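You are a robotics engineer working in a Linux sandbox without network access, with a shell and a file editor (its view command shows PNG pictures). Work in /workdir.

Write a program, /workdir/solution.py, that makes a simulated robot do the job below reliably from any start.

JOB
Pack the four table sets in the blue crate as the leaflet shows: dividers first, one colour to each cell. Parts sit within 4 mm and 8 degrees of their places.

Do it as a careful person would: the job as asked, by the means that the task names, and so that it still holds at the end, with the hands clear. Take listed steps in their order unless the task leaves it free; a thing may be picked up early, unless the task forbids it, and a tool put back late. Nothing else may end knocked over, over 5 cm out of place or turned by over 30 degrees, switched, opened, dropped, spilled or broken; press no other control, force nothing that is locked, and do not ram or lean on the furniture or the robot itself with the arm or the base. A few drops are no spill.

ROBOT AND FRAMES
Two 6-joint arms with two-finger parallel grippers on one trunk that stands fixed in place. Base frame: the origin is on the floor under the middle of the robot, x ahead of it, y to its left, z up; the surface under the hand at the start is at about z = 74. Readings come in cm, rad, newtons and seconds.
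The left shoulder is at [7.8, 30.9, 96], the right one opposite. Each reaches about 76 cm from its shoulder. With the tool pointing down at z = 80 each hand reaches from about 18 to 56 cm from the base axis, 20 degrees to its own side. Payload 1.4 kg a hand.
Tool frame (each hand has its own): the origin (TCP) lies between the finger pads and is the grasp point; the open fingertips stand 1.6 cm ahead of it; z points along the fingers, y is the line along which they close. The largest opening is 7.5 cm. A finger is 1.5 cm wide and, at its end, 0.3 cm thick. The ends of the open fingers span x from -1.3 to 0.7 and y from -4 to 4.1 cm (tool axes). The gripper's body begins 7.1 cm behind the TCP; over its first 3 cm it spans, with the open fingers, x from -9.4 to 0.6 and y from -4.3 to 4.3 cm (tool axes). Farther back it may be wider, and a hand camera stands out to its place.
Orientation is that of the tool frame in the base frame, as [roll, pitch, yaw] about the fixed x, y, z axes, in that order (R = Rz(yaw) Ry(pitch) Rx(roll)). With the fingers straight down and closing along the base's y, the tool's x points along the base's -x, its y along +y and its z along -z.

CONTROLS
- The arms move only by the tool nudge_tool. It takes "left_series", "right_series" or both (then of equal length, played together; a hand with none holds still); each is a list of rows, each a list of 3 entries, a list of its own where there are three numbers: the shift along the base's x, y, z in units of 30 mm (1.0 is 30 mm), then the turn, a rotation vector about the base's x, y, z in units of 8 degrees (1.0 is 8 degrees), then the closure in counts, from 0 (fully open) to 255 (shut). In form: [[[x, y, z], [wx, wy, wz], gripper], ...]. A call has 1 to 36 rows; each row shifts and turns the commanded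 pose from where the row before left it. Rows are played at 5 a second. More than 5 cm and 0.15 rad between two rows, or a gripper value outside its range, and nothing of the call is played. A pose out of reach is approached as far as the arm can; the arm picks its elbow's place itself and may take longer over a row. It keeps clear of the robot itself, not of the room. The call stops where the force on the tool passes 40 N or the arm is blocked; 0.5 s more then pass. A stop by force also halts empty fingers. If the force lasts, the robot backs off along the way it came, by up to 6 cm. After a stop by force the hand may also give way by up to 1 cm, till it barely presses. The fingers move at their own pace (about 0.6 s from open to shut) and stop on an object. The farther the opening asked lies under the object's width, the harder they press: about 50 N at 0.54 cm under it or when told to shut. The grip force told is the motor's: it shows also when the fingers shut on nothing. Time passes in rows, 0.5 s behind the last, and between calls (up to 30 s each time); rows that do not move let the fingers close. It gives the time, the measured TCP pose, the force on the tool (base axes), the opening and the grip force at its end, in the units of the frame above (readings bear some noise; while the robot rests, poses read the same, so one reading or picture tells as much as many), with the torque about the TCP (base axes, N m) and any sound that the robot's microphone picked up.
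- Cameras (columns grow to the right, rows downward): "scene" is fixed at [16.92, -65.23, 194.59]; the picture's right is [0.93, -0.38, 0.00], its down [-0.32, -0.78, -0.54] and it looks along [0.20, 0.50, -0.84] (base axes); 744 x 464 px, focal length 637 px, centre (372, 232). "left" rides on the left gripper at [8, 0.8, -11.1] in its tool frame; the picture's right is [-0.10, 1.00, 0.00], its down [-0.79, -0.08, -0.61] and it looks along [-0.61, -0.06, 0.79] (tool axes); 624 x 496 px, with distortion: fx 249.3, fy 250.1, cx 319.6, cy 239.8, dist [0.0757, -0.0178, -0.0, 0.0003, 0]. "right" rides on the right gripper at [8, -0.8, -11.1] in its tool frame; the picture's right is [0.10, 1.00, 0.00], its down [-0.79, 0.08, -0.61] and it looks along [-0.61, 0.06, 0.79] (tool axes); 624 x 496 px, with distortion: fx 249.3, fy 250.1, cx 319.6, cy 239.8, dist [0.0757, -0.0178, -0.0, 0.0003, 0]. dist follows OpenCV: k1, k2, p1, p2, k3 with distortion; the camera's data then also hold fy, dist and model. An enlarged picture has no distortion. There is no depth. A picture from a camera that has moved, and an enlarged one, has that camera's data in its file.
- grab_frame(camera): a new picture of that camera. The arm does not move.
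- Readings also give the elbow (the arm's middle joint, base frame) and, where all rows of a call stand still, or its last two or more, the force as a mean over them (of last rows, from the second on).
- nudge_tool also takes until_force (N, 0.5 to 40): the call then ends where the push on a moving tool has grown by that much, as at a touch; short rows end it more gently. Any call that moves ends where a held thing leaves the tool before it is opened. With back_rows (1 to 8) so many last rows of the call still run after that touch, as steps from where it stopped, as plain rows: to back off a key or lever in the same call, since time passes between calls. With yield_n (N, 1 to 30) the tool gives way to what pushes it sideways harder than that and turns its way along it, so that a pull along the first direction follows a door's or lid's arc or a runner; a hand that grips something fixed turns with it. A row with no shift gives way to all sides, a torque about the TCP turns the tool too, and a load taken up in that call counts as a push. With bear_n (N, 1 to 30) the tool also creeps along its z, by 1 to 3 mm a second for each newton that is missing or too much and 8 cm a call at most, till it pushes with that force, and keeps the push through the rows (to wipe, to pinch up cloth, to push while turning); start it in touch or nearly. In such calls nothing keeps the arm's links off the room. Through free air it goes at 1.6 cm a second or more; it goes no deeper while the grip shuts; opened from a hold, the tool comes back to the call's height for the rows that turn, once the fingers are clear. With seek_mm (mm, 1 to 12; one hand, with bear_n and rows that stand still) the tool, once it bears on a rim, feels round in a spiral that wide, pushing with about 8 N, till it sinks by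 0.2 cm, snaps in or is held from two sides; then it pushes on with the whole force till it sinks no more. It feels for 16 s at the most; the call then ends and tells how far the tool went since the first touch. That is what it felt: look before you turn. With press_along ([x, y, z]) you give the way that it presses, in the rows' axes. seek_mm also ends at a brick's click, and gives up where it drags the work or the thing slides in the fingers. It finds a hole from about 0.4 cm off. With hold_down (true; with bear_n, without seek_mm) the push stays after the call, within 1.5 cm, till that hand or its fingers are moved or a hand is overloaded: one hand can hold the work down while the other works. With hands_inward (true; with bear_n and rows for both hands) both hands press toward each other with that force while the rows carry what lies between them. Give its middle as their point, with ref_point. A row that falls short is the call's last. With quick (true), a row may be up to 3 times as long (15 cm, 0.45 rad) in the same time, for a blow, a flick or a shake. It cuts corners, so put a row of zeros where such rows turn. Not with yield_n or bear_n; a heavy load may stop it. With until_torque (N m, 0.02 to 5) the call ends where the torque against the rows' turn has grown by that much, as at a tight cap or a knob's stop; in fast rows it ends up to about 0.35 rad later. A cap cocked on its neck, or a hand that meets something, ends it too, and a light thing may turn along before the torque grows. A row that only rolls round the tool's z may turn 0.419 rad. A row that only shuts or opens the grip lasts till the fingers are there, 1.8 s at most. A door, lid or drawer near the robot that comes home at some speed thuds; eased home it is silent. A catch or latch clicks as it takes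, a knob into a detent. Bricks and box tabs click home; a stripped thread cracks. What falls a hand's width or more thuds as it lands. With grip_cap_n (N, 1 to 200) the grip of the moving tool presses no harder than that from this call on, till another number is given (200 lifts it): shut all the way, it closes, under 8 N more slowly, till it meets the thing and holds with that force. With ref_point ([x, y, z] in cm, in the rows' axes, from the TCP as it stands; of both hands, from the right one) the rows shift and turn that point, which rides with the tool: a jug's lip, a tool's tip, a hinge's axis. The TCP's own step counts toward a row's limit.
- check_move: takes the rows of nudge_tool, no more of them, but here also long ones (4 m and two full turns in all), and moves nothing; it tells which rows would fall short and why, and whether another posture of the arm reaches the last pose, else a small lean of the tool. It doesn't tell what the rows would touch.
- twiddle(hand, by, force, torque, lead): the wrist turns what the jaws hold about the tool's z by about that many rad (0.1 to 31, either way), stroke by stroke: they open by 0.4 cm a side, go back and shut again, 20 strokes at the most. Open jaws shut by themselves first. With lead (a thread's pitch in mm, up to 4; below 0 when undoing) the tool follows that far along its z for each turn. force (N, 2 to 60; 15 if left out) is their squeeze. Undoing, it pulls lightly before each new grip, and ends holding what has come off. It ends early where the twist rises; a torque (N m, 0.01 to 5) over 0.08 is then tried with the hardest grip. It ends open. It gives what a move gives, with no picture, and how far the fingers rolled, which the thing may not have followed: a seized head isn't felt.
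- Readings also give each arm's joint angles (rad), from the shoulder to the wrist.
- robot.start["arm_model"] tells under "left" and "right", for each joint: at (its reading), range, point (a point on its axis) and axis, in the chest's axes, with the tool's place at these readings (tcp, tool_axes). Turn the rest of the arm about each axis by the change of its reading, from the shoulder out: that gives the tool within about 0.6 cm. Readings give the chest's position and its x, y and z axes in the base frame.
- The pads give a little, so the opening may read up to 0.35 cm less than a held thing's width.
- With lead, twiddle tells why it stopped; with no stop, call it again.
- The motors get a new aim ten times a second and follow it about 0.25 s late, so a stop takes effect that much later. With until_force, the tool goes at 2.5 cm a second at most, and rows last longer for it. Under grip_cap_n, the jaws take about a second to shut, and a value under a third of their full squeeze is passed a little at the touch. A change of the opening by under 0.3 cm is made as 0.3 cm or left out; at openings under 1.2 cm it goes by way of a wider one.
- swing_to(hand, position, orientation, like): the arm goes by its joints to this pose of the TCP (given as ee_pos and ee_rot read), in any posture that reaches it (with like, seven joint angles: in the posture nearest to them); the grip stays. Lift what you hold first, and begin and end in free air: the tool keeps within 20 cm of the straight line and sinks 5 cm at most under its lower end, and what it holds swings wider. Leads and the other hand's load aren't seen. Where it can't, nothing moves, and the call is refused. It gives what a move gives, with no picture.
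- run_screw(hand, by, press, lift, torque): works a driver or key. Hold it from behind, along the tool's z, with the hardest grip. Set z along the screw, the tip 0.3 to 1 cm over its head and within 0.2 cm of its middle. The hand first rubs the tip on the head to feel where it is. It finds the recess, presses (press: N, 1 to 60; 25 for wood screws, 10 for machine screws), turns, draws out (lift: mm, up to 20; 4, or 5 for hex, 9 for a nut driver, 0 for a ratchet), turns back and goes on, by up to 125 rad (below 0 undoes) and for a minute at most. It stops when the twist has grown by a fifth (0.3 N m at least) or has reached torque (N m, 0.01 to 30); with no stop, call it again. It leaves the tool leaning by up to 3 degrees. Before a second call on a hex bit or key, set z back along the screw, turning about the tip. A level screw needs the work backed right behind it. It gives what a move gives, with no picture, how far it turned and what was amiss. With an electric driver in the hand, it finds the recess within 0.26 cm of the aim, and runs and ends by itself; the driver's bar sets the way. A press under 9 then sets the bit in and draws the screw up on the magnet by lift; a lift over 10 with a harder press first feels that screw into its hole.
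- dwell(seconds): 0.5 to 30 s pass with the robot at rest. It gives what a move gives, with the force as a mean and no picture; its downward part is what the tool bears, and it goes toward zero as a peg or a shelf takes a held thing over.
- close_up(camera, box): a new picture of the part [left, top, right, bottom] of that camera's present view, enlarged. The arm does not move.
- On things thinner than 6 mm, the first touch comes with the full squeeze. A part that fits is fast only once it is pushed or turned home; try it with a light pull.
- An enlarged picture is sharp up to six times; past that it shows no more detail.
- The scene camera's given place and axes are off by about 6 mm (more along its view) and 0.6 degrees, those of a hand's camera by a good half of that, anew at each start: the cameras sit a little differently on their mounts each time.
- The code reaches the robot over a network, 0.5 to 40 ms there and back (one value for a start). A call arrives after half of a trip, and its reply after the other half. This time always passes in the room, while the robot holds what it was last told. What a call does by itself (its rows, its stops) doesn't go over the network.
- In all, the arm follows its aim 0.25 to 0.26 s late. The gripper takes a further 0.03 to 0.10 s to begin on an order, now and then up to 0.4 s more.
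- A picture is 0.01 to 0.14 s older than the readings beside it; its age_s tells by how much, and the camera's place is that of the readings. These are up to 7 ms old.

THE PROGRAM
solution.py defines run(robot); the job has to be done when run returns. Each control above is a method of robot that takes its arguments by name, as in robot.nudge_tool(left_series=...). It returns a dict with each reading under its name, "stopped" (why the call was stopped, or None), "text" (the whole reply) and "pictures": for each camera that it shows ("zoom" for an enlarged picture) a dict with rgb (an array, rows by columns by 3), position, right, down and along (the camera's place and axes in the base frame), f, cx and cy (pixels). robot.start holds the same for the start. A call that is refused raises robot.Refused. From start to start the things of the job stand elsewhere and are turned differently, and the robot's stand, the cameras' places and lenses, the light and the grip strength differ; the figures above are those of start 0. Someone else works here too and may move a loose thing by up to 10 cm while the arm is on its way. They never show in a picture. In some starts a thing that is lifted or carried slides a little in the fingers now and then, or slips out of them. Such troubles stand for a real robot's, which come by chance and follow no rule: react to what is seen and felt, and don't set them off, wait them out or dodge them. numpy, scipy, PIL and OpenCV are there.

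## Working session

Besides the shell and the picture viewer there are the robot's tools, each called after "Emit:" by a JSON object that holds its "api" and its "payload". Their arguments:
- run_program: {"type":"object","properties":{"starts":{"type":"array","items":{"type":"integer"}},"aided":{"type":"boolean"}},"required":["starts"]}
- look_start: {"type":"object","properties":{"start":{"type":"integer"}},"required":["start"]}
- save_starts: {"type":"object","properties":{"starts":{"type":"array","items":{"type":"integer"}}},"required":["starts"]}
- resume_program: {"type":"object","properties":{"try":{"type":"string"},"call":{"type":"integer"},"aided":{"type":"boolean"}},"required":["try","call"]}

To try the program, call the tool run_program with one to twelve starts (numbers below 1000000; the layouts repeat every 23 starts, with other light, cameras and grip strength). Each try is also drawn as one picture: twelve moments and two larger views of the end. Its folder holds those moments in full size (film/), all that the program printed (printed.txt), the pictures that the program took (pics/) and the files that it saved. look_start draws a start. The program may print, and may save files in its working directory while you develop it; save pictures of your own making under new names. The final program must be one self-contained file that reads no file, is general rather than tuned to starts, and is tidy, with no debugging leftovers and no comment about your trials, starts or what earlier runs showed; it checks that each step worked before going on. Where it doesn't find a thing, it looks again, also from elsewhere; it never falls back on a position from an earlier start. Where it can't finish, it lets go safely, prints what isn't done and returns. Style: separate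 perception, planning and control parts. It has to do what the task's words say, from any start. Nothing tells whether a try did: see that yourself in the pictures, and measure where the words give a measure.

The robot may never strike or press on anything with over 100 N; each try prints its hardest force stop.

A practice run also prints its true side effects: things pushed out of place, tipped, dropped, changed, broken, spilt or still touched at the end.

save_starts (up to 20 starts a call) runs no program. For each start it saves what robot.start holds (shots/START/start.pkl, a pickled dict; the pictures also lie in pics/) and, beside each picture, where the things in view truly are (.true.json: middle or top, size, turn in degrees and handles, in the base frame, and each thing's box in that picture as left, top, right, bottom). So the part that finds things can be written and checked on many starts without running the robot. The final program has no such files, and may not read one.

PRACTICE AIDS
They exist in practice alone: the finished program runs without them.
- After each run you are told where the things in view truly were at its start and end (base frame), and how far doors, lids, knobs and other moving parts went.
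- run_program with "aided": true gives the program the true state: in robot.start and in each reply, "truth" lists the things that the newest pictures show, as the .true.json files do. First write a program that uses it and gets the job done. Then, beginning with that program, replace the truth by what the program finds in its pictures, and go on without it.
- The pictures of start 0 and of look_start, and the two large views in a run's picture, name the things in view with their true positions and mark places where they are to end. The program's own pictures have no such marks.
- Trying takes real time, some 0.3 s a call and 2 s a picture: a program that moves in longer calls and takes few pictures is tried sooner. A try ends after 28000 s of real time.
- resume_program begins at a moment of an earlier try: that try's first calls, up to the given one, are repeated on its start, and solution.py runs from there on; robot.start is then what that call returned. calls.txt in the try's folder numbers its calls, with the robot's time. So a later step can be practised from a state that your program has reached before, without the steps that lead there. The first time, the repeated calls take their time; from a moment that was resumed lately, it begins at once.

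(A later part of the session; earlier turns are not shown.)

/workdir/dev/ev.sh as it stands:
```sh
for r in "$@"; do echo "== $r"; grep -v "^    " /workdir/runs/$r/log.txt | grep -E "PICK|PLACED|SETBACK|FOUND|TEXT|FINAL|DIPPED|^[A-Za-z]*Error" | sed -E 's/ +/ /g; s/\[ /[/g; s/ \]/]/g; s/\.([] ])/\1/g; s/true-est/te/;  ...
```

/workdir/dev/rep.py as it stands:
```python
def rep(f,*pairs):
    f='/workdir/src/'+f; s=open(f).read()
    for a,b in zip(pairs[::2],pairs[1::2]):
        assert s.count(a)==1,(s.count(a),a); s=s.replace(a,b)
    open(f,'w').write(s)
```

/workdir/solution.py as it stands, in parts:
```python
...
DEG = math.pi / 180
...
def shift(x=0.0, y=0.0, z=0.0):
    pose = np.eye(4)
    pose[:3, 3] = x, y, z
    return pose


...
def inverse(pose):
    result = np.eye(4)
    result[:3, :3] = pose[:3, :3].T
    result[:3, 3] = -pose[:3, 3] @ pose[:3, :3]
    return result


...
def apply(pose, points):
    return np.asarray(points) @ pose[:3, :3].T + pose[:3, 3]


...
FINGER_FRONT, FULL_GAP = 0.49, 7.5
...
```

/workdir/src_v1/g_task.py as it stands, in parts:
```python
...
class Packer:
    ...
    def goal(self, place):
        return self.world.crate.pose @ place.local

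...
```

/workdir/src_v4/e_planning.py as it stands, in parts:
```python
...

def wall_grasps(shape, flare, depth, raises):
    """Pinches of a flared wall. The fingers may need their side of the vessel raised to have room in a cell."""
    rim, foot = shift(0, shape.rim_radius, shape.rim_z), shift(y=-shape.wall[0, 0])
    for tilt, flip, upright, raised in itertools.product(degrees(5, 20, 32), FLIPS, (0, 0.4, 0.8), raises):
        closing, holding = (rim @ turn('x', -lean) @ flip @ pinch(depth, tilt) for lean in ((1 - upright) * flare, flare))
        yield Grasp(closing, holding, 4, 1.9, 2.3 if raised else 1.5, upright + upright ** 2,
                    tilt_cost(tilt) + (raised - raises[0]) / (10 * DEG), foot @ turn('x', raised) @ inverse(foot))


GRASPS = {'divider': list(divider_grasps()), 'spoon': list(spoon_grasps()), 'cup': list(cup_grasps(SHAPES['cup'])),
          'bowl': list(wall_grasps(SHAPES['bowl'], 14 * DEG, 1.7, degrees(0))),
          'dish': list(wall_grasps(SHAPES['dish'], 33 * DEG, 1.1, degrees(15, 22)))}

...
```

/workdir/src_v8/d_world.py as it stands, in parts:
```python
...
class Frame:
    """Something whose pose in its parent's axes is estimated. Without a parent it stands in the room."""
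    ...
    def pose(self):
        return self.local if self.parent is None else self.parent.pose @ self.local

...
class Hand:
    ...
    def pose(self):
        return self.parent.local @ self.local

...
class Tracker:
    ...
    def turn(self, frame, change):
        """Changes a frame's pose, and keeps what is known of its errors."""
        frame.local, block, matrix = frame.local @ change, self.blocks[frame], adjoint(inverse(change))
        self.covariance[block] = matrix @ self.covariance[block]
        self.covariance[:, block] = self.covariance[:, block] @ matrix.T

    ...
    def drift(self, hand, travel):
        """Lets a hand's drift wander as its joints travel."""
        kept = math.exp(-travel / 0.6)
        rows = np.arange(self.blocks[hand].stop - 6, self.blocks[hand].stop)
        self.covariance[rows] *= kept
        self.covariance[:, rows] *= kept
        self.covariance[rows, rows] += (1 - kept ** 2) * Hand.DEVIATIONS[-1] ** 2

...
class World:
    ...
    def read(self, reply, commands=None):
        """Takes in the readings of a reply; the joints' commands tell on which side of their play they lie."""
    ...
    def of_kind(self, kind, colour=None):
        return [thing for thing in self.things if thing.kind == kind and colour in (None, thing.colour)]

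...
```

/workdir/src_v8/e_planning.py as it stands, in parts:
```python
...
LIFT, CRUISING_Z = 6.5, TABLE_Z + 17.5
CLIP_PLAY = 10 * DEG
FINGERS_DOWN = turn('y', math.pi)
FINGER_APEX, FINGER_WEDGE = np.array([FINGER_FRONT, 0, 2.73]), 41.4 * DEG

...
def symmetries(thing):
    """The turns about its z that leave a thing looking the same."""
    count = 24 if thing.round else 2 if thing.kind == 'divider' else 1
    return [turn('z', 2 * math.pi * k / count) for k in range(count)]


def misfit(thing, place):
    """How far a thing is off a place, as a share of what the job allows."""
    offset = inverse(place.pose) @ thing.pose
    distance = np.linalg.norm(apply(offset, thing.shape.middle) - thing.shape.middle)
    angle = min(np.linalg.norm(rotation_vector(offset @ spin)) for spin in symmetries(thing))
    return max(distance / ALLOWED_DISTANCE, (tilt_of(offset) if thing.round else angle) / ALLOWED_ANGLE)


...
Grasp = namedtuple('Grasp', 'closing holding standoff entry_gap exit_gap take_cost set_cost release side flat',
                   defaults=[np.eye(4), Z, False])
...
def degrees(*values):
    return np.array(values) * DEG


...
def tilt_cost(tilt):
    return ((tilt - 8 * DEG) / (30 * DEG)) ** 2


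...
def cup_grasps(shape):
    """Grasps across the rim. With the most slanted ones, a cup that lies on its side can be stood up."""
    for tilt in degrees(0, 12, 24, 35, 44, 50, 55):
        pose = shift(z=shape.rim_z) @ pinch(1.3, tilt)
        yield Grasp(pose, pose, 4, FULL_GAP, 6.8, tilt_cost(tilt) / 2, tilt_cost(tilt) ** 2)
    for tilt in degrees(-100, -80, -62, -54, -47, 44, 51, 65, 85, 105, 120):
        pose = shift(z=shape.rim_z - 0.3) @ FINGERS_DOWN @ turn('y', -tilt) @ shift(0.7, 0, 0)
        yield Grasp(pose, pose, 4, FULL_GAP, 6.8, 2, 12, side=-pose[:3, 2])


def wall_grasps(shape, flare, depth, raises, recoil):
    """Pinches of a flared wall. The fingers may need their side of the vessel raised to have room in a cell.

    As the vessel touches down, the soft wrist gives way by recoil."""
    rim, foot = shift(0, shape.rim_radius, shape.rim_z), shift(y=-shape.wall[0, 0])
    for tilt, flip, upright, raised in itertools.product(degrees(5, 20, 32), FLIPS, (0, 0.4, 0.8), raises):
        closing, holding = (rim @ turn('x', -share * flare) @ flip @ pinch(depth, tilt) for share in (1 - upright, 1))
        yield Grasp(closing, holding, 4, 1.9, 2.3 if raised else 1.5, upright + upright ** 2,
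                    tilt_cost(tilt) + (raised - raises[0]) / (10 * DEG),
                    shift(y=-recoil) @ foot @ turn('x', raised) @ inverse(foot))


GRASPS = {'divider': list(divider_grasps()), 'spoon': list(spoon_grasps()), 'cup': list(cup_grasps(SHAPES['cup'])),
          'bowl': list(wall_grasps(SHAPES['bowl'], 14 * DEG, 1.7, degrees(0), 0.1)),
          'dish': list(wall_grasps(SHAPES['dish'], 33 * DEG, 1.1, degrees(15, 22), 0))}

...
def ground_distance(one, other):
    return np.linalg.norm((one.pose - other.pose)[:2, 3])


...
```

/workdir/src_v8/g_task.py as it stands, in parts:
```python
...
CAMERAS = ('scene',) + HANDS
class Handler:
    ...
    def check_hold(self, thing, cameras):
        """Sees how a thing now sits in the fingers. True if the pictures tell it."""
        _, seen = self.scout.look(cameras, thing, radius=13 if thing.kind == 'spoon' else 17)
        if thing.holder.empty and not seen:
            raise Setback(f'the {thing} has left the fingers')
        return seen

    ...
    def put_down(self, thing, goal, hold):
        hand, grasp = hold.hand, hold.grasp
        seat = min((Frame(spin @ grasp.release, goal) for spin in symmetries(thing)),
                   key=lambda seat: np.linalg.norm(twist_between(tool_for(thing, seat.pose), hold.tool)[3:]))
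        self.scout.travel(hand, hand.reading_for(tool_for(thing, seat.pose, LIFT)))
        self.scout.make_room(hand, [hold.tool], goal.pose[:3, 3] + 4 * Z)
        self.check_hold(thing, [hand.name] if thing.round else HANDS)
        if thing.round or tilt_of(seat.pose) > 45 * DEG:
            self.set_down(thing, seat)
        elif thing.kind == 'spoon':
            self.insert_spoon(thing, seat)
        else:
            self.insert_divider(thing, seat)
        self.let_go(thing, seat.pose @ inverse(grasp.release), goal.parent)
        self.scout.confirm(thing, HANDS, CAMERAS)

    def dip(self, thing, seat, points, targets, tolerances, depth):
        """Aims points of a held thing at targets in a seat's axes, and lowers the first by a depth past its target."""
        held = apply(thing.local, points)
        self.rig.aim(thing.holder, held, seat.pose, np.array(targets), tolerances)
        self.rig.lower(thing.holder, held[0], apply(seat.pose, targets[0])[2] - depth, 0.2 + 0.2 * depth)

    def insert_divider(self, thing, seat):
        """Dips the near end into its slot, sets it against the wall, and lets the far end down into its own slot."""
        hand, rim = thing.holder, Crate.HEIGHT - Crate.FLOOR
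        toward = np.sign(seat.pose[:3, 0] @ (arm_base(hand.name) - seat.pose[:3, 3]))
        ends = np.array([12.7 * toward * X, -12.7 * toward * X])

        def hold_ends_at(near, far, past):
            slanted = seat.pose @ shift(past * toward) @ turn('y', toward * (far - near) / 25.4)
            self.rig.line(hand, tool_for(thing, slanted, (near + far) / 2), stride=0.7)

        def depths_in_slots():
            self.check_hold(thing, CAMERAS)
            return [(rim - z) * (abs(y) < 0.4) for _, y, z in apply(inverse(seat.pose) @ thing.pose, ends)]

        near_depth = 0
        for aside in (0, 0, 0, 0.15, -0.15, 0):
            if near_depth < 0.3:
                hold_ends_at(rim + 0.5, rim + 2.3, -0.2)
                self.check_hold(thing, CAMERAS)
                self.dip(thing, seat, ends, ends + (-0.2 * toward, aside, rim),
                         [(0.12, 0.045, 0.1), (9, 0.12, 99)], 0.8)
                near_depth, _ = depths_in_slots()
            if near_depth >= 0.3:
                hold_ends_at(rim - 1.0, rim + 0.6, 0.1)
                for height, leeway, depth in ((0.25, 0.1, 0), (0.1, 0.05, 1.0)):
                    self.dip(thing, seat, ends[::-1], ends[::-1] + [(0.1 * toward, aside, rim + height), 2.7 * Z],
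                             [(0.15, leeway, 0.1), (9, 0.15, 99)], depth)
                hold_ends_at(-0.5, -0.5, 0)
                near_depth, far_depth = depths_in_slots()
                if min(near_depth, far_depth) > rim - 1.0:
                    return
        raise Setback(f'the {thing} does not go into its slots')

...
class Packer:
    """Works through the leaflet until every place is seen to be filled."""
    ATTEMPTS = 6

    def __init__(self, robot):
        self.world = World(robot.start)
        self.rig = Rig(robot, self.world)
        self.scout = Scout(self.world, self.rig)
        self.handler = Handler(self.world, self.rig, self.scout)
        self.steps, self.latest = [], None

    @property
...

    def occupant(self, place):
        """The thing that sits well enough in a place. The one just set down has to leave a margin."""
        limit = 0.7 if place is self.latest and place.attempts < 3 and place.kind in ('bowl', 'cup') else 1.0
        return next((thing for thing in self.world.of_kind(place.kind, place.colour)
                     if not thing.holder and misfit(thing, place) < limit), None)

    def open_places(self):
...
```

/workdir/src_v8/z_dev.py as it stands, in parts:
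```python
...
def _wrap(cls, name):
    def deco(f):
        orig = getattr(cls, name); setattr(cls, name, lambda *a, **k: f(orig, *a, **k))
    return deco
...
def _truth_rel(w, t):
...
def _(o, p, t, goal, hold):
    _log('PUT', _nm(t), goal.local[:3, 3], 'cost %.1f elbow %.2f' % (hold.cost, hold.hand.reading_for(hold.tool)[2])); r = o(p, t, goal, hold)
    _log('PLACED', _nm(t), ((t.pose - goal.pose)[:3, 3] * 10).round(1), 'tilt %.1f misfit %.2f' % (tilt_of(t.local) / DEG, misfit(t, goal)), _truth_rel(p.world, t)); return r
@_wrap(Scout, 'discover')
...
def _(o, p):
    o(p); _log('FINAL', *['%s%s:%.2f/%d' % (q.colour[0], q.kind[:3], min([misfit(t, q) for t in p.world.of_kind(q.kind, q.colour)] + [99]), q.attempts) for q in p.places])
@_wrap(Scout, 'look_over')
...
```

```bash
cd /workdir; cat > /tmp/e.py <<'EOF'
exec(open('/workdir/dev/rep.py').read())
rep('g_task.py',
'''        """Dips the near end into its slot, sets it against the wall, and lets the far end down into its own slot."""
''','''        """Dips the near end into its slot, sets it against the wall, and lets the far end down into its own slot.

        An end that has drifted beside its slot is next aimed against that drift."""
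''',
'''        ends = np.array([12.7 * toward * X, -12.7 * toward * X])
''','''        ends, depths, drifts = np.array([12.7 * toward * X, -12.7 * toward * X]), np.zeros(2), np.zeros(2)
''',
'''        def depths_in_slots():
            self.check_hold(thing, CAMERAS)
            return [(rim - z) * (abs(y) < 0.4) for _, y, z in apply(inverse(seat.pose) @ thing.pose, ends)]

        near_depth = 0
        for aside in (0, 0, 0, 0.15, -0.15, 0):
            if near_depth < 0.3:
                hold_ends_at(rim + 0.5, rim + 2.3, -0.2)
                self.check_hold(thing, CAMERAS)
                self.dip(thing, seat, ends, ends + (-0.2 * toward, aside, rim),
                         [(0.12, 0.045, 0.1), (9, 0.12, 99)], 0.8)
                near_depth, _ = depths_in_slots()
            if near_depth >= 0.3:
                hold_ends_at(rim - 1.0, rim + 0.6, 0.1)
                for height, leeway, depth in ((0.25, 0.1, 0), (0.1, 0.05, 1.0)):
                    self.dip(thing, seat, ends[::-1], ends[::-1] + [(0.1 * toward, aside, rim + height), 2.7 * Z],
                             [(0.15, leeway, 0.1), (9, 0.15, 99)], depth)
                hold_ends_at(-0.5, -0.5, 0)
                near_depth, far_depth = depths_in_slots()
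                if min(near_depth, far_depth) > rim - 1.0:
                    return
''','''        def depths_and_misses():
            self.check_hold(thing, CAMERAS)
            x, y, z = apply(inverse(seat.pose) @ thing.pose, ends).T
            return (rim - z) * (abs(x) > 12.1) * (abs(y) < 0.4), np.clip(y, -0.25, 0.25)

        for aside in (0, 0, 0, 0.13, -0.13) * 2:
            if depths[0] < 0.25:
                hold_ends_at(rim + 0.5, rim + 2.3, -0.2)
                self.check_hold(thing, CAMERAS)
                self.dip(thing, seat, ends, ends + (-0.2 * toward, aside - drifts[0], rim),
                         [(0.12, 0.045, 0.1), (9, 0.12, 99)], 0.8)
                depths, misses = depths_and_misses()
                drifts[0] += 0.6 * (misses[0] - aside)
            if depths[0] >= 0.25:
                hold_ends_at(rim - 1.0, rim + 0.6, 0.1)
                self.check_hold(thing, CAMERAS)
                for height, leeway, depth in ((0.25, 0.1, 0), (0.1, 0.05, 1.0)):
                    targets = ends[::-1] + [(0.1 * toward, aside - drifts[1], rim + height), 2.7 * Z]
                    self.dip(thing, seat, ends[::-1], targets, [(0.15, leeway, 0.1), (9, 0.15, 99)], depth)
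                depths, misses = depths_and_misses()
                drifts[1] += 0.6 * (misses[1] - aside)
            if min(depths) >= 0.25:
                hold_ends_at(-0.5, -0.5, 0)
                depths, _ = depths_and_misses()
            if min(depths) > rim - 1.0:
                return
''',
'''        hand, grasp = hold.hand, hold.grasp
        seat = min((Frame(spin @ grasp.release, goal) for spin in symmetries(thing)),
''','''        hand, grasp, halfway = hold.hand, hold.grasp, shift(*stagger(self.world, thing, goal) / 2)
        seat = min((Frame(halfway @ spin @ grasp.release, goal) for spin in symmetries(thing)),
''',
'''    def occupant(self, place):
        """The thing that sits well enough in a place. The one just set down has to leave a margin."""
        limit = 0.7 if place is self.latest and place.attempts < 3 and place.kind in ('bowl', 'cup') else 1.0
        return next((thing for thing in self.world.of_kind(place.kind, place.colour)
                     if not thing.holder and misfit(thing, place) < limit), None)
''','''    def sits_well(self, thing, place):
        """A vessel that has just been set down has to leave a margin, and be centred on the one under it too."""
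        if place is self.latest and place.attempts < 4 and thing.round:
            stacked = place.pose @ shift(*stagger(self.world, thing, place))
            return max(misfit(thing, place.pose), misfit(thing, stacked)) < 0.65 + 0.07 * place.attempts
        return misfit(thing, place.pose) < 1

    def occupant(self, place):
        return next((thing for thing in self.world.of_kind(place.kind, place.colour)
                     if not thing.holder and self.sits_well(thing, place)), None)
''',
'''    ATTEMPTS = 6
''','''    ATTEMPTS = 8
''')
rep('e_planning.py',
'''def misfit(thing, place):
    """How far a thing is off a place, as a share of what the job allows."""
    offset = inverse(place.pose) @ thing.pose
''','''def stagger(world, thing, place):
    """How far the vessel that is to carry a thing in a place stands off it sideways, in the place's axes."""
    for vessel in world.of_kind({'bowl': 'dish', 'cup': 'bowl'}.get(thing.kind)):
        if not vessel.holder and ground_distance(vessel, place) < 1:
            return apply(inverse(place.pose), vessel.pose[:3, 3]) * (1, 1, 0)
    return np.zeros(3)


def misfit(thing, pose):
    """How far a thing is off a pose, as a share of what the job allows."""
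    offset = inverse(pose) @ thing.pose
''',
'''        yield Grasp(pose, pose, 4, FULL_GAP, 6.8, tilt_cost(tilt) / 2, tilt_cost(tilt) ** 2)
''','''        yield Grasp(pose, pose, 4, FULL_GAP, 6.8, tilt_cost(tilt) / 2, tilt_cost(tilt) ** 2, shift(-CUP_CREEP))
''',
'''def wall_grasps(shape, flare, depth, raises, recoil):
    """Pinches of a flared wall. The fingers may need their side of the vessel raised to have room in a cell.

    As the vessel touches down, the soft wrist gives way by recoil."""
''','''def wall_grasps(shape, flare, depth, raises):
    """Pinches of a flared wall. The fingers may need their side of the vessel raised to have room in a cell."""
''',
'''                    tilt_cost(tilt) + (raised - raises[0]) / (10 * DEG),
                    shift(y=-recoil) @ foot @ turn('x', raised) @ inverse(foot))
''','''                    tilt_cost(tilt) + (raised - raises[0]) / (10 * DEG), foot @ turn('x', raised) @ inverse(foot))
''',
'degrees(0), 0.1))','degrees(0)))','degrees(15, 22), 0))','degrees(15, 22)))',
'''CLIP_PLAY = 10 * DEG
''','''CLIP_PLAY = 10 * DEG
CUP_CREEP = 0.06  # how far a cup shifts along the pads as it touches down and is let go
''')
rep('z_dev.py','misfit(t, goal))','misfit(t, goal.pose))','misfit(t, q) for','misfit(t, q.pose) for',
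"""_truth_rel(p.world, t)); return r""","""'stag', (10 * stagger(p.world, t, goal))[:2].round(1), _truth_rel(p.world, t)); return r""")
EOF
python3 /tmp/e.py; grep -n "def of_kind" -A3 src/d_world.py
cat > dev/x5.py <<'EOF'
_MAXSB = 12
@_wrap(Packer, 'sits_well')
def _(o, p, t, place):
    if t.kind == 'dish' and place is p.latest and place.attempts < 2: return False
    return o(p, t, place)
EOF
sh dev/build.sh dev/x5.py; python3 - <<'EOF'
import sys; sys.path.insert(0,'/workdir')
from solution import *
g=GRASPS['cup'][2]; print(g.holding.round(2)); T=g.holding; print(np.cross(T[:3,1],-Z))
EOF
```

```text
320:    def of_kind(self, kind, colour=None):
321-        return [thing for thing in self.things if thing.kind == kind and colour in (None, thing.colour)]
322-
323-    def missing(self, wanted):
2712 solution.py
[[-0.91  0.    0.41 -0.49]
 [ 0.    1.    0.    0.  ]
 [-0.41  0.   -0.91  5.71]
 [ 0.    0.    0.    1.  ]]
[-1.  0.  0.]
```

Emit:
{"api": "run_program", "payload": {"starts": [190,196,197,200,208,210]}}

```text
start 190: the program ran to its end; ended at 1334 s after 779 calls; force stops 0; side effects: none; picture: runs/029_start190/film.png
truly, at the start (base frame, cm): blue crate middle [44.5, 7.0, 76.3], turned -90.0 degrees; yellow divider middle [56.3, -23.8, 76.5], turned -90.0 degrees; red divider middle [59.6, -23.8, 76.5], turned -90.0 degrees; white side dish middle [34.7, 44.2, 75.6], turned -90.0 degrees; white soup bowl middle [34.3, -14.4, 76.7], turned -90.0 degrees; white tasting cup middle [57.5, 48.5, 77.2], turned -90.0 degrees; white soup spoon middle [32.9, -36.8, 80.7], turned -90.0 degrees; green side dish middle [34.7, 30.7, 75.6], turned -90.0 degrees; green soup bowl middle [34.3, -26.2, 76.7], turned -90.0 degrees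; green tasting cup middle [57.5, 40.7, 77.2], turned -90.0 degrees; green soup spoon middle [38.5, -36.7, 80.7], turned -90.0 degrees; white side dish middle [47.2, 44.2, 75.6], turned -90.0 degrees; white soup bowl middle [46.5, -26.2, 76.7], turned -90.0 degrees; white tasting cup middle [57.5, 25.1, 77.2], turned -90.0 degrees; white soup spoon middle [44.1, -36.7, 80.7], turned -90.0 degrees; green side dish middle [47.2, 30.7, 75.6], turned -90.0 degrees
truly, at the end (base frame, cm): blue crate middle [44.8, 6.8, 76.3], turned -91.0 degrees; yellow divider middle [44.8, 6.7, 76.5], turned -91.0 degrees; red divider middle [44.9, 6.8, 76.5], turned 179.0 degrees; white side dish middle [50.9, 0.1, 75.6], turned -59.0 degrees; white soup bowl middle [51.1, 0.1, 77.2], turned -47.0 degrees; white tasting cup middle [38.3, 13.5, 78.5], turned -152.0 degrees; green side dish middle [51.7, 13.3, 75.6], turned -174.0 degrees; green tasting cup middle [38.2, 0.5, 78.5], turned -152.0 degrees; green soup spoon middle [33.8, 18.3, 80.7], turned 46.0 degrees; white side dish middle [38.6, 13.3, 75.6], turned -168.0 degrees; white soup bowl middle [38.4, 13.4, 77.2], turned 68.0 degrees; white tasting cup middle [51.2, 0.1, 78.5], turned -124.0 degrees; white soup spoon middle [56.3, 17.8, 80.7], turned -45.0 degrees; green side dish middle [38.4, 0.7, 75.6], turned -146.0 degrees; green soup bowl middle [51.5, 13.3, 77.2], turned -15.0 degrees; green tasting cup middle [51.3, 13.3, 78.5], turned -152.0 degrees
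Setback: the left arm was stopped: stopped in row 12 (left hand): the held thing left the tool; the commanded pose is now the measured one.
Setback: the left arm was stopped: stopped in row 10 (left hand): the held thing left the tool; the commanded pose is now the measured one.
Setback: the left hand has met something.
Setback: the right hand has met something.
Setback: the right hand has met something.
Setback: the left arm was stopped: stopped in row 8 (left hand): the held thing left the tool; the commanded pose is now the measured one.
Setback: the right arm was stopped: out of reach.
Setback: the white spoon is not where it was.
Setback: no white spoon is within reach.
Setback: no white spoon is within reach.
Setback: no white spoon is within reach.
on.py", line 2612, in <lambda>
    orig = getattr(cls, name); setattr(cls, name, lambda *a, **k: f(orig, *a, **k))
                                                                  ~^^^^^^^^^^^^^^^
  File "solution.py", line 2677, in _
    if _S['sb'] > _MAXSB: raise RuntimeError('too many setbacks')
                          ^^^^^^^^^^^^^^^^^^^^^^^^^^^^^^^^^^^^^^^
RuntimeError: too many setbacks

real 2709 s cpu 90

start 196: the program ran to its end; ended at 1116 s after 679 calls; force stops 0; side effects: none; picture: runs/029_start196/film.png
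truly, at the start (base frame, cm): blue crate middle [44.5, 17.0, 76.3], turned -90.0 degrees; yellow divider middle [57.1, -14.8, 76.5], turned -92.0 degrees; red divider middle [60.4, -14.9, 76.5], turned -92.0 degrees; white side dish middle [33.3, 54.0, 75.6], turned -89.0 degrees; white soup bowl middle [35.4, -4.4, 76.7], turned -92.0 degrees; white tasting cup middle [56.1, 58.6, 77.2], turned -89.0 degrees; white soup spoon middle [33.1, -26.7, 80.7], turned -92.0 degrees; green side dish middle [31.6, 40.1, 75.6], turned -35.0 degrees; green soup bowl middle [35.0, -16.2, 76.7], turned -92.0 degrees; green tasting cup middle [56.2, 50.8, 77.2], turned -89.0 degrees; green soup spoon middle [38.7, -26.9, 80.7], turned -92.0 degrees; white side dish middle [45.8, 54.1, 75.6], turned -89.0 degrees; white soup bowl middle [47.2, -16.7, 76.7], turned -92.0 degrees; white tasting cup middle [56.4, 35.2, 77.2], turned -89.0 degrees; white soup spoon middle [44.3, -27.1, 80.7], turned -92.0 degrees; green side dish middle [46.0, 40.6, 75.6], turned -89.0 degrees
truly, at the end (base frame, cm): blue crate middle [44.5, 17.0, 76.3], turned -90.0 degrees; yellow divider middle [44.5, 17.0, 76.5], turned -90.0 degrees; red divider middle [44.5, 17.0, 76.5], turned -180.0 degrees; white side dish middle [51.1, 10.4, 75.6], turned -180.0 degrees; white soup bowl middle [51.0, 10.4, 77.2], turned -66.0 degrees; white tasting cup middle [50.9, 10.6, 78.5], turned 165.0 degrees; white soup spoon middle [33.1, 28.3, 80.7], turned 44.0 degrees; green side dish middle [37.9, 10.4, 75.6], turned -2.0 degrees; green soup bowl middle [37.9, 10.2, 77.2], turned -134.0 degrees; green tasting cup middle [37.9, 10.2, 78.5], turned 107.0 degrees; green soup spoon middle [33.2, 5.6,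 80.7], turned 134.0 degrees; white side dish middle [38.0, 23.4, 75.6], turned -180.0 degrees; white soup bowl middle [38.0, 23.4, 77.2], turned 33.0 degrees; white tasting cup middle [38.0, 23.1, 78.5], turned -44.0 degrees; white soup spoon middle [55.9, 5.6, 80.7], turned -136.0 degrees; green side dish middle [50.8, 23.5, 75.6], turned -74.0 degrees
Setback: the yellow divider has stuck.
Setback: the left hand has met something.
Setback: the left hand has met something.
Setback: the left hand has met something.
Setback: the left hand has met something.
Setback: the white bowl is not where it was.
All parts are packed.
real 2448 s cpu 73

start 197: the program ran to its end; ended at 1423 s after 881 calls; force stops 0; side effects: none; picture: runs/029_start197/film.png
truly, at the start (base frame, cm): blue crate middle [44.5, 22.0, 76.3], turned -90.0 degrees; yellow divider middle [56.2, -8.9, 76.5], turned -88.0 degrees; red divider middle [59.5, -8.8, 76.5], turned -88.0 degrees; white side dish middle [34.7, 59.2, 75.6], turned -90.0 degrees; white soup bowl middle [33.9, -0.1, 76.7], turned -88.0 degrees; white tasting cup middle [57.5, 63.5, 77.2], turned -90.0 degrees; white soup spoon middle [33.1, -22.4, 80.7], turned -88.0 degrees; green side dish middle [34.7, 45.7, 75.6], turned -90.0 degrees; green soup bowl middle [34.3, -11.9, 76.7], turned -88.0 degrees; green tasting cup middle [57.5, 55.7, 77.2], turned -90.0 degrees; green soup spoon middle [38.7, -22.2, 80.7], turned -88.0 degrees; white side dish middle [47.2, 59.2, 75.6], turned -90.0 degrees; white soup bowl middle [46.4, -11.5, 76.7], turned -88.0 degrees; white tasting cup middle [57.5, 40.1, 77.2], turned -90.0 degrees; white soup spoon middle [44.3, -22.1, 80.7], turned -88.0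 degrees; green side dish middle [47.2, 45.7, 75.6], turned -90.0 degrees
truly, at the end (base frame, cm): blue crate middle [44.5, 22.0, 76.3], turned -90.0 degrees; yellow divider middle [44.5, 22.0, 76.5], turned -90.0 degrees; red divider middle [44.5, 21.9, 76.5], turned 0.0 degrees; white side dish middle [38.0, 28.4, 75.6], turned -179.0 degrees; white soup bowl middle [50.9, 15.7, 77.2], turned -43.0 degrees; white tasting cup middle [38.1, 28.4, 78.5], turned -66.0 degrees; white soup spoon middle [33.1, 33.3, 80.7], turned 45.0 degrees; green side dish middle [51.1, 28.6, 75.6], turned -76.0 degrees; green soup bowl middle [50.9, 28.7, 77.2], turned -66.0 degrees; green tasting cup middle [50.9, 28.6, 78.5], turned 151.0 degrees; green soup spoon middle [33.3, 10.7, 80.7], turned 134.0 degrees; white side dish middle [50.8, 15.5, 75.6], turned -104.0 degrees; white soup bowl middle [38.0, 27.8, 77.2], turned -125.0 degrees; white tasting cup middle [51.0, 15.5, 78.5], turned -164.0 degrees; white soup spoon middle [55.8, 10.7, 80.7], turned -137.0 degrees; green side dish middle [38.1, 15.8, 75.6], turned -75.0 degrees
Setback: the left hand has met something.
Setback: the left hand has met something.
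Setback: the left hand has met something.
Setback: the left hand has met something.
All parts are packed.
real 3085 s cpu 80

start 200: the program ran to its end; ended at 764 s after 435 calls; force stops 2, the hardest at 40 N; side effects: sets bowl2 is still touched; picture: runs/029_start200/film.png
truly, at the start (base frame, cm): blue crate middle [54.4, 26.9, 76.3], turned -90.0 degrees; yellow divider middle [60.3, -5.0, 76.5], turned -91.0 degrees; red divider middle [63.6, -5.1, 76.5], turned -91.0 degrees; white side dish middle [39.7, 64.2, 75.6], turned -90.0 degrees; white soup bowl middle [38.4, 4.6, 76.7], turned -91.0 degrees; white tasting cup middle [62.5, 68.5, 77.2], turned -90.0 degrees; white soup spoon middle [36.7, -17.6, 80.7], turned -91.0 degrees; green side dish middle [39.7, 50.7, 75.6], turned -90.0 degrees; green soup bowl middle [38.3, -7.2, 76.7], turned -91.0 degrees; green tasting cup middle [62.5, 60.7, 77.2], turned -90.0 degrees; green soup spoon middle [42.3, -17.7, 80.7], turned -91.0 degrees; white side dish middle [52.2, 64.2, 75.6], turned -90.0 degrees; white soup bowl middle [50.5, -7.3, 76.7], turned -91.0 degrees; white tasting cup middle [62.5, 45.1, 77.2], turned -90.0 degrees; white soup spoon middle [47.9, -17.7, 80.7], turned -91.0 degrees; green side dish middle [52.2, 50.7, 75.6], turned -90.0 degrees
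truly, at the end (base frame, cm): blue crate middle [54.6, 26.9, 76.3], turned -90.0 degrees; yellow divider middle [54.6, 26.9, 76.5], turned -90.0 degrees; red divider middle [54.6, 26.9, 76.5], turned 0.0 degrees; white side dish middle [60.8, 20.5, 75.6], turned -91.0 degrees; white soup bowl middle [60.8, 20.6, 77.2], turned -19.0 degrees; white tasting cup middle [62.5, 68.5, 77.2], turned -90.0 degrees; white soup spoon middle [35.7, -17.8, 80.7], turned -93.0 degrees; green side dish middle [60.9, 33.4, 75.6], turned -74.0 degrees; green soup bowl middle [37.6, -7.3, 76.7], turned -93.0 degrees; green tasting cup middle [62.5, 60.7, 77.2], turned -90.0 degrees; green soup spoon middle [41.3, -18.0, 80.7], turned -93.0 degrees; white side dish middle [48.2, 33.0, 75.6], turned -79.0 degrees; white soup bowl middle [47.4, 33.1, 89.8], turned -44.0 degrees; white tasting cup middle [62.5, 45.1, 77.2], turned -90.0 degrees; white soup spoon middle [46.9, -18.2, 80.7], turned -93.0 degrees; green side dish middle [48.0, 20.7, 75.6], turned -105.0 degrees
Setback: the left hand has met something.
Setback: the left hand has met something.
Setback: the left hand has met something.
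Setback: the left hand has met something.
Setback: the left arm was stopped: stopped in row 7 (left hand): the force on the tool passed its limit at 40 N (the readings are from after the stop); the commanded pose is now the measured one.
Setback: the left hand has met something.
Setback: the left hand has met something.
Setback: the left arm was stopped: stopped in row 7 (left hand): the force on the tool passed its limit at 40 N (the readings are from after the stop); the commanded pose is now the measured one.
Setback: the right hand has met something.
Setback: the right hand has met something.
Setback: the right hand has met something.
on.py", line 2612, in <lambda>
    orig = getattr(cls, name); setattr(cls, name, lambda *a, **k: f(orig, *a, **k))
                                                                  ~^^^^^^^^^^^^^^^
  File "solution.py", line 2677, in _
    if _S['sb'] > _MAXSB: raise RuntimeError('too many setbacks')
                          ^^^^^^^^^^^^^^^^^^^^^^^^^^^^^^^^^^^^^^^
RuntimeError: too many setbacks

real 1615 s cpu 42

start 208: the program ran to its end; ended at 504 s after 278 calls; force stops 0; side effects: none; picture: runs/029_start208/film.png
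truly, at the start (base frame, cm): blue crate middle [44.5, 27.0, 76.3], turned -90.0 degrees; yellow divider middle [56.5, -4.0, 76.5], turned -90.0 degrees; red divider middle [59.8, -4.0, 76.5], turned -90.0 degrees; white side dish middle [34.7, 64.2, 75.6], turned -90.0 degrees; white soup bowl middle [34.5, 5.5, 76.7], turned -90.0 degrees; white tasting cup middle [57.5, 68.5, 77.2], turned -90.0 degrees; white soup spoon middle [33.0, -16.8, 80.7], turned -90.0 degrees; green side dish middle [34.7, 50.7, 75.6], turned -90.0 degrees; green soup bowl middle [34.5, -6.3, 76.7], turned -90.0 degrees; green tasting cup middle [57.5, 60.7, 77.2], turned -90.0 degrees; green soup spoon middle [38.6, -16.8, 80.7], turned -90.0 degrees; white side dish middle [47.2, 64.2, 75.6], turned -90.0 degrees; white soup bowl middle [46.7, -6.3, 76.7], turned -90.0 degrees; white tasting cup middle [57.5, 45.1, 77.2], turned -90.0 degrees; white soup spoon middle [44.2, -16.8, 80.7], turned -90.0 degrees; green side dish middle [47.2, 50.7, 75.6], turned -90.0 degrees
truly, at the end (base frame, cm): blue crate middle [44.3, 27.1, 76.3], turned -89.0 degrees; yellow divider middle [44.3, 27.1, 76.5], turned -89.0 degrees; red divider middle [44.3, 27.2, 76.5], turned 1.0 degrees; white side dish middle [34.7, 64.2, 75.6], turned -90.0 degrees; white soup bowl middle [34.5, 5.5, 76.7], turned -90.0 degrees; white tasting cup middle [57.5, 68.5, 77.2], turned -90.0 degrees; white soup spoon middle [33.1, -16.8, 80.7], turned -90.0 degrees; green side dish middle [34.7, 50.7, 75.6], turned -90.0 degrees; green soup bowl middle [34.5, -6.3, 76.7], turned -90.0 degrees; green tasting cup middle [57.5, 60.7, 77.2], turned -90.0 degrees; green soup spoon middle [38.7, -16.8, 80.7],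 turned -90.0 degrees; white side dish middle [37.7, 33.6, 75.6], turned -119.0 degrees; white soup bowl middle [46.7, -6.3, 76.7], turned -90.0 degrees; white tasting cup middle [57.5, 45.1, 77.2], turned -90.0 degrees; white soup spoon middle [44.3, -16.8, 80.7], turned -90.0 degrees; green side dish middle [51.2, 33.6, 75.7], turned -31.0 degrees
Setback: the left hand has met something.
Setback: the left hand has met something.
Setback: the left hand has met something.
Setback: the left hand has met something.
Setback: the left hand has met something.
Setback: the left hand has met something.
Setback: the left hand has met something.
Setback: the left hand has met something.
Not packed: green dish, white dish, green dish, green bowl, white bowl, white bowl, green bowl, green cup, white cup, white cup, green cup, green spoon, white spoon, white spoon, green spoon.
real 1051 s cpu 37

start 210: the program ran to its end; ended at 1190 s after 719 calls; force stops 0; side effects: none; picture: runs/029_start210/film.png
truly, at the start (base frame, cm): blue crate middle [39.5, 7.0, 76.3], turned -90.0 degrees; yellow divider middle [51.5, -24.0, 76.5], turned -90.0 degrees; red divider middle [54.8, -24.0, 76.5], turned -90.0 degrees; white side dish middle [29.7, 44.2, 75.6], turned -90.0 degrees; white soup bowl middle [29.5, -14.5, 76.7], turned -90.0 degrees; white tasting cup middle [52.5, 48.5, 77.2], turned -90.0 degrees; white soup spoon middle [28.0, -36.8, 80.7], turned -90.0 degrees; green side dish middle [29.7, 30.7, 75.6], turned -90.0 degrees; green soup bowl middle [29.5, -26.3, 76.7], turned -90.0 degrees; green tasting cup middle [52.5, 40.7, 77.2], turned -90.0 degrees; green soup spoon middle [33.6, -36.8, 80.7], turned -90.0 degrees; white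 side dish middle [42.2, 44.2, 75.6], turned -90.0 degrees; white soup bowl middle [41.7, -26.3, 76.7], turned -90.0 degrees; white tasting cup middle [52.5, 25.1, 77.2], turned -90.0 degrees; white soup spoon middle [39.2, -36.8, 80.7], turned -90.0 degrees; green side dish middle [42.2, 30.7, 75.6], turned -90.0 degrees
truly, at the end (base frame, cm): blue crate middle [39.6, 7.0, 76.3], turned -90.0 degrees; yellow divider middle [39.6, 7.0, 76.5], turned -90.0 degrees; red divider middle [39.6, 6.9, 76.5], turned -180.0 degrees; white side dish middle [45.9, 0.5, 75.6], turned 121.0 degrees; white soup bowl middle [46.0, 0.4, 77.2], turned -162.0 degrees; white tasting cup middle [33.2, 13.3, 78.5], turned -135.0 degrees; white soup spoon middle [50.9, -4.3, 80.7], turned -135.0 degrees; green side dish middle [33.2, 0.2, 75.6], turned -109.0 degrees; green soup bowl middle [33.2, 0.3, 77.2], turned 28.0 degrees; green tasting cup middle [33.1, 0.4, 78.5], turned 134.0 degrees; green soup spoon middle [28.3, -4.4, 80.7], turned 134.0 degrees; white side dish middle [33.1, 13.2, 75.6], turned -151.0 degrees; white soup bowl middle [33.3, 13.3, 77.2], turned -7.0 degrees; white tasting cup middle [46.1, 0.5, 78.5], turned -61.0 degrees; white soup spoon middle [28.3, 18.3, 80.7], turned 46.0 degrees; green side dish middle [46.0, 13.5, 75.6], turned -59.0 degrees
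Setback: the right hand has met something.
Setback: the right hand has met something.
Setback: the left hand has met something.
Setback: the left hand has met something.
Setback: the left hand has met something.
All parts are packed.
real 2574 s cpu 71
```

```bash
cd /workdir; sh dev/ev.sh 029_start200 029_start208 029_start190 | cut -c1-210
```

```text
== 029_start200
43 FOUND 19 {}
44 PICK ydiv8 r c5.8 off-9.9 tilt45 lean-7 elbow0.74 | 59 PICK ydiv8 l c2.8 off-5.7 tilt8 lean45 elbow2.33 | 122 PLACED ydiv8 [0.1 0.4 0.1] tilt0.4 misfit0.13 stag [0 0] 
123 PICK rdiv13 r c9.6 off-10.2 tilt45 lean-15 elbow0.68 | 139 PICK rdiv13 l c0.5 off-5.7 tilt8 lean45 elbow2.30 | 184 PLACED rdiv13 [-0.1 0.1 0] tilt0.2 misfit0.04 stag [0 0] 
185 PICK wdis9 l c0.5 off0.5 tilt33 lean34 elbow1.72 | 208 PLACED wdis9 [-1.5 -1.4 -0.1] tilt0.1 misfit0.53 stag [0 0] 
208 PICK wdis9 l c0.1 off0.5 tilt33 lean33 elbow2.47 | 222 SETBACK the left hand has met something
224 TEXT stopped in row 5 (left hand): the held thing left the tool; the commanded pose is now the measured one ['stopped in row 5 (left hand): the held thing left the tool; the commanded pose is now the measur
224 SETBACK the left arm was stopped: stopped in row 5 (left hand): the held thing left the tool; the commanded pose is now the measured one
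228 PICK wdis9 l c0.4 off-0.5 tilt33 lean-37 elbow1.24 | 231 SETBACK the left hand has met something
234 PICK wdis9 l c0.0 off0.5 tilt38 lean32 elbow1.67 | 248 SETBACK the left hand has met something
251 PICK wdis9 l c0.3 off0.5 tilt33 lean33 elbow1.55 | 254 SETBACK the left hand has met something
256 PICK wdis9 l c0.3 off0.5 tilt38 lean33 elbow2.43 | 259 TEXT stopped in row 7 (left hand): the force on the tool passed its limit at 40 N (the readings are from after the stop); the commanded pose is now the
259 SETBACK the left arm was stopped: stopped in row 7 (left hand): the force on the tool passed its limit at 40 N (the readings are from after the stop); the commanded pose is now the measured one
263 PICK wdis15 l c0.1 off-0.5 tilt33 lean-33 elbow1.15 | 285 PLACED wdis15 [-1.3 1.2 0] tilt0.1 misfit0.45 stag [0 0] 
286 PICK wdis15 l c0.4 off0.5 tilt38 lean33 elbow1.83 | 300 SETBACK the left hand has met something
302 PICK gdis2 l c0.1 off-0.5 tilt33 lean-33 elbow1.62 | 325 PLACED gdis2 [-1.5 0.2 -0.1] tilt0.1 misfit0.38 stag [0 0] 
325 PICK gdis2 l c0.9 off0.5 tilt38 lean33 elbow1.82 | 328 SETBACK the left hand has met something
331 PICK gdis1 l c0.1 off-0.5 tilt33 lean-33 elbow1.42 | 357 PLACED gdis1 [-1.3 2 -0.2] tilt0.1 misfit0.61 stag [0 0] 
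358 PICK gdis1 l c0.1 off0.5 tilt33 lean33 elbow2.35 | 361 TEXT stopped in row 7 (left hand): the force on the tool passed its limit at 40 N (the readings are from after the stop); the commanded pose is now the
361 SETBACK the left arm was stopped: stopped in row 7 (left hand): the force on the tool passed its limit at 40 N (the readings are from after the stop); the commanded pose is now the measured one
365 PICK gbow16 l c0.0 off-0.7 tilt15 lean-14 elbow1.17 | 388 PLACED gbow16 [-1.3 -0.1 0] tilt0.2 misfit0.33 stag [-1.6 0.3] 
390 SETBACK the right hand has met something
392 PICK wbow17 l c0.0 off-0.7 tilt15 lean-14 elbow1.77 | 417 PLACED wbow17 [-2.3 1.6 0.1] tilt0.1 misfit0.69 stag [-3.2 0.6] 
418 SETBACK the right hand has met something
420 PICK wbow3 l c0.0 off0.7 tilt15 lean14 elbow1.10 | 432 SETBACK the right hand has met something
435 SETBACK the right hand has met something
too setbacks
== 029_start208
46 FOUND 19 {}
47 PICK ydiv12 r c1.6 off-9.9 tilt45 lean-3 elbow1.01 | 62 PICK ydiv12 l c0.5 off-5.7 tilt8 lean44 elbow2.33 | 109 PLACED ydiv12 [0.6 0.2 0.1] tilt0.3 misfit0.15 stag [0 0] 
110 PICK rdiv17 r c2.1 off-9.9 tilt45 lean-5 elbow0.88 | 126 PICK rdiv17 l c0.7 off-5.7 tilt8 lean44 elbow2.17 | 169 PLACED rdiv17 [-0.6 -0.2 0.1] tilt0.0 misfit0.17 stag [0 0] 
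170 PICK gdis0 l c0.2 off-0.5 tilt33 lean-33 elbow1.04 | 191 PLACED gdis0 [0.9 -0.2 -0] tilt0.0 misfit0.23 stag [0 0] 
192 PICK gdis0 l c0.5 off0.5 tilt33 lean33 elbow2.44 | 206 SETBACK the left hand has met something
208 PICK gdis0 l c0.4 off-0.5 tilt33 lean-35 elbow1.61 | 211 SETBACK the left hand has met something
213 PICK gdis0 l c0.1 off0.5 tilt38 lean33 elbow1.66 | 216 SETBACK the left hand has met something
218 PICK gdis0 l c0.5 off0.5 tilt33 lean34 elbow1.53 | 221 SETBACK the left hand has met something
223 PICK gdis0 l c1.0 off0.5 tilt38 lean35 elbow2.40 | 226 SETBACK the left hand has met something
228 TEXT stopped in row 8 (left hand): the held thing left the tool; the commanded pose is now the measured one ['stopped in row 8 (left hand): the held thing left the tool; the commanded pose is now the measur
228 SETBACK the left arm was stopped: stopped in row 8 (left hand): the held thing left the tool; the commanded pose is now the measured one
232 PICK gdis0 l c0.8 off-0.5 tilt38 lean-35 elbow2.44 | 235 SETBACK the left hand has met something
237 TEXT stopped in row 6 (left hand): the held thing left the tool; the commanded pose is now the measured one ['stopped in row 6 (left hand): the held thing left the tool; the commanded pose is now the measur
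237 SETBACK the left arm was stopped: stopped in row 6 (left hand): the held thing left the tool; the commanded pose is now the measured one
241 PICK wdis6 l c0.4 off0.5 tilt33 lean33 elbow1.73 | 265 PLACED wdis6 [-1.5 1.2 0] tilt0.1 misfit0.47 stag [0 0] 
265 PICK wdis6 l c0.4 off-0.5 tilt33 lean-33 elbow1.78 | 268 SETBACK the left hand has met something
271 PICK gdis0 l c0.5 off0.5 tilt33 lean34 elbow1.56 | 274 SETBACK the left hand has met something
278 FINAL ydiv:0.17/1 rdiv:0.19/1 gdis:1.37/8 wdis:46.10/0 wdis:0.31/2 gdis:46.63/0 gbow:70.99/0 wbow:55.78/0 wbow:70.50/0 gbow:43.61/0 gcup:50.84/0 wcup:62.96/0 wcup:56.99/0 gcup:94.34/0 gspo:99.00/0 wspo:86.7
== 029_start190
43 FOUND 19 {}
44 PICK ydiv7 r c0.8 off-3.0 tilt22 lean-5 elbow1.03 | 85 PLACED ydiv7 [0.6 -0.1 0] tilt0.3 misfit0.13 stag [0 0] 
86 PICK rdiv14 r c2.1 off-3.0 tilt22 lean-8 elbow0.87 | 126 PLACED rdiv14 [0.2 0.2 0] tilt0.3 misfit0.09 stag [0 0] 
127 PICK gdis3 l c0.3 off-0.5 tilt33 lean-33 elbow1.75 | 135 TEXT stopped in row 12 (left hand): the held thing left the tool; the commanded pose is now the measured one ['stopped in row 12 (left hand): the hel
135 SETBACK the left arm was stopped: stopped in row 12 (left hand): the held thing left the tool; the commanded pose is now the measured one
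147 FOUND 19 {}
148 PICK gdis18 l c0.2 off0.5 tilt33 lean33 elbow1.65 | 173 PLACED gdis18 [-1.9 3.4 0] tilt0.1 misfit0.97 stag [0 0] 
173 PICK gdis18 l c0.2 off0.5 tilt38 lean33 elbow2.30 | 186 TEXT stopped in row 10 (left hand): the held thing left the tool; the commanded pose is now the measured one ['stopped in row 10 (left hand): the held
186 SETBACK the left arm was stopped: stopped in row 10 (left hand): the held thing left the tool; the commanded pose is now the measured one
189 PICK gdis18 l c0.2 off-0.5 tilt33 lean-37 elbow1.91 | 192 SETBACK the left hand has met something
194 TEXT stopped in row 7 (left hand): the held thing left the tool; the commanded pose is now the measured one ['stopped in row 7 (left hand): the held thing left the tool; the commanded pose is now the measur
194 SETBACK the left arm was stopped: stopped in row 7 (left hand): the held thing left the tool; the commanded pose is now the measured one
198 PICK wdis1 l c0.2 off-0.5 tilt33 lean-33 elbow1.41 | 219 PLACED wdis1 [0.8 -0.6 -0.1] tilt0.1 misfit0.26 stag [0 0] 
220 PICK wdis1 r c0.0 off-0.5 tilt33 lean-33 elbow1.24 | 223 SETBACK the right hand has met something
226 PICK wdis2 l c0.1 off-0.5 tilt33 lean-33 elbow1.64 | 247 PLACED wdis2 [-1 -1.1 -0] tilt0.0 misfit0.37 stag [0 0] 
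248 PICK wdis2 r c0.3 off-0.5 tilt38 lean-33 elbow1.86 | 251 SETBACK the right hand has met something
254 PICK gdis0 l c0.2 off0.5 tilt33 lean33 elbow2.57 | 284 PLACED gdis0 [2.4 1.8 -0.1] tilt0.1 misfit0.75 stag [0 0] 
285 PICK gbow8 l c0.0 off0.5 tilt24 lean14 elbow1.08 | 307 PLACED gbow8 [0.7 1.7 -0.2] tilt0.2 misfit0.45 stag [2.6 1.8] 
307 PICK wbow11 l c0.0 off-0.7 tilt15 lean-14 elbow1.19 | 328 PLACED wbow11 [0.1 0.2 0.1] tilt0.1 misfit0.06 stag [-2.2 -0.6] 
329 PICK wbow4 r c0.0 off-0.7 tilt15 lean-14 elbow1.41 | 354 PLACED wbow4 [-1.1 2.9 0] tilt0.1 misfit0.77 stag [0.9 -0.8] 
355 PICK wbow4 l c0.0 off-0.7 tilt15 lean-14 elbow1.58 | 378 PLACED wbow4 [-0.6 0.1 -0.1] tilt0.1 misfit0.15 stag [0.9 -0.8] 
379 PICK gbow10 r c0.0 off-0.7 tilt15 lean-14 elbow2.05 | 401 PLACED gbow10 [-0.7 1.2 -0.2] tilt0.1 misfit0.35 stag [2.1 2.1] 
402 PICK gbow10 r c0.0 off0.7 tilt15 lean14 elbow1.99 | 440 PLACED gbow10 [-3.1 0.3 -0.2] tilt0.2 misfit0.81 stag [2.1 2.1] 
440 PICK gbow10 r c0.0 off-0.7 tilt15 lean-14 elbow1.25 | 463 PLACED gbow10 [-2.5 0.2 -0.2] tilt0.2 misfit0.64 stag [2.1 2.1] 
463 PICK gbow10 r c0.0 off-0.7 tilt15 lean-14 elbow1.24 | 488 PLACED gbow10 [-0.2 0.6 -0.3] tilt0.2 misfit0.20 stag [2.1 2.1] 
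489 PICK wcup5 l c0.7 off-0.5 tilt24 lean0 elbow1.34 | 497 TEXT stopped in row 8 (left hand): the held thing left the tool; the commanded pose is now the measured one ['stopped in row 8 (left hand): the held th
497 SETBACK the left arm was stopped: stopped in row 8 (left hand): the held thing left the tool; the commanded pose is now the measured one
509 FOUND 19 {}
510 PICK gcup6 l c0.2 off-0.5 tilt24 lean0 elbow1.28 | 533 PLACED gcup6 [-0.8 1.3 0.4] tilt0.8 misfit0.49 stag [0.5 1.9] 
534 PICK wcup9 l c0.2 off-0.5 tilt24 lean0 elbow1.10 | 556 PLACED wcup9 [-1.2 0.6 -0] tilt0.8 misfit0.43 stag [-0.5 0.2] 
557 PICK gcup13 l c0.1 off-0.5 tilt24 lean-0 elbow1.27 | 578 PLACED gcup13 [0.4 -0.9 0.3] tilt0.9 misfit0.18 stag [-0 0.5] 
578 PICK wcup19 l c0.7 off-0.5 tilt24 lean-0 elbow1.31 | 599 PLACED wcup19 [0.7 -0.5 0.1] tilt0.2 misfit0.19 stag [-0.1 -0.1] 
601 PICK gspo15 r c0.3 off0.3 tilt33 lean-3 elbow1.35 | 614 TEXT None ['right hand out of reach, approached as far as the arm can: row 1 (row 1: joint 4 at its end (1 is at the shoulder); short by 0.9 cm and 0.
614 SETBACK the right arm was stopped: out of reach
618 PICK wspo17 r c0.0 off0.3 tilt6 lean-3 elbow2.14 | 624 SETBACK the white spoon is not where it was
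633 FOUND 18 {('spoon', 'white'): 1}
640 FOUND 19 {}
641 PICK gspo16 r c0.0 off0.3 tilt6 lean-3 elbow1.81 | 672 PLACED gspo16 [-0.6 0 -0] tilt0.6 misfit0.47 stag [0 0] 
673 PICK gspo15 r c0.0 off0.3 tilt33 lean-3 elbow1.40 | 703 PLACED gspo15 [0.3 -0.1 -0.1] tilt0.5 misfit0.15 stag [0 0] 
704 PICK gspo15 l c0.0 off0.3 tilt33 lean-3 elbow2.31 | 744 PLACED gspo15 [-0.4 -0 -0.1] tilt0.2 misfit0.37 stag [0 0] 
746 PICK wspo12 r c0.0 off0.3 tilt33 lean-3 elbow1.77 | 776 PLACED wspo12 [0.6 -0.1 -0.1] tilt1.1 misfit0.51 stag [0 0] 
776 SETBACK no white spoon is within reach
777 SETBACK no white spoon is within reach
778 SETBACK no white spoon is within reach
779 SETBACK no white spoon is within reach
too setbacks
```

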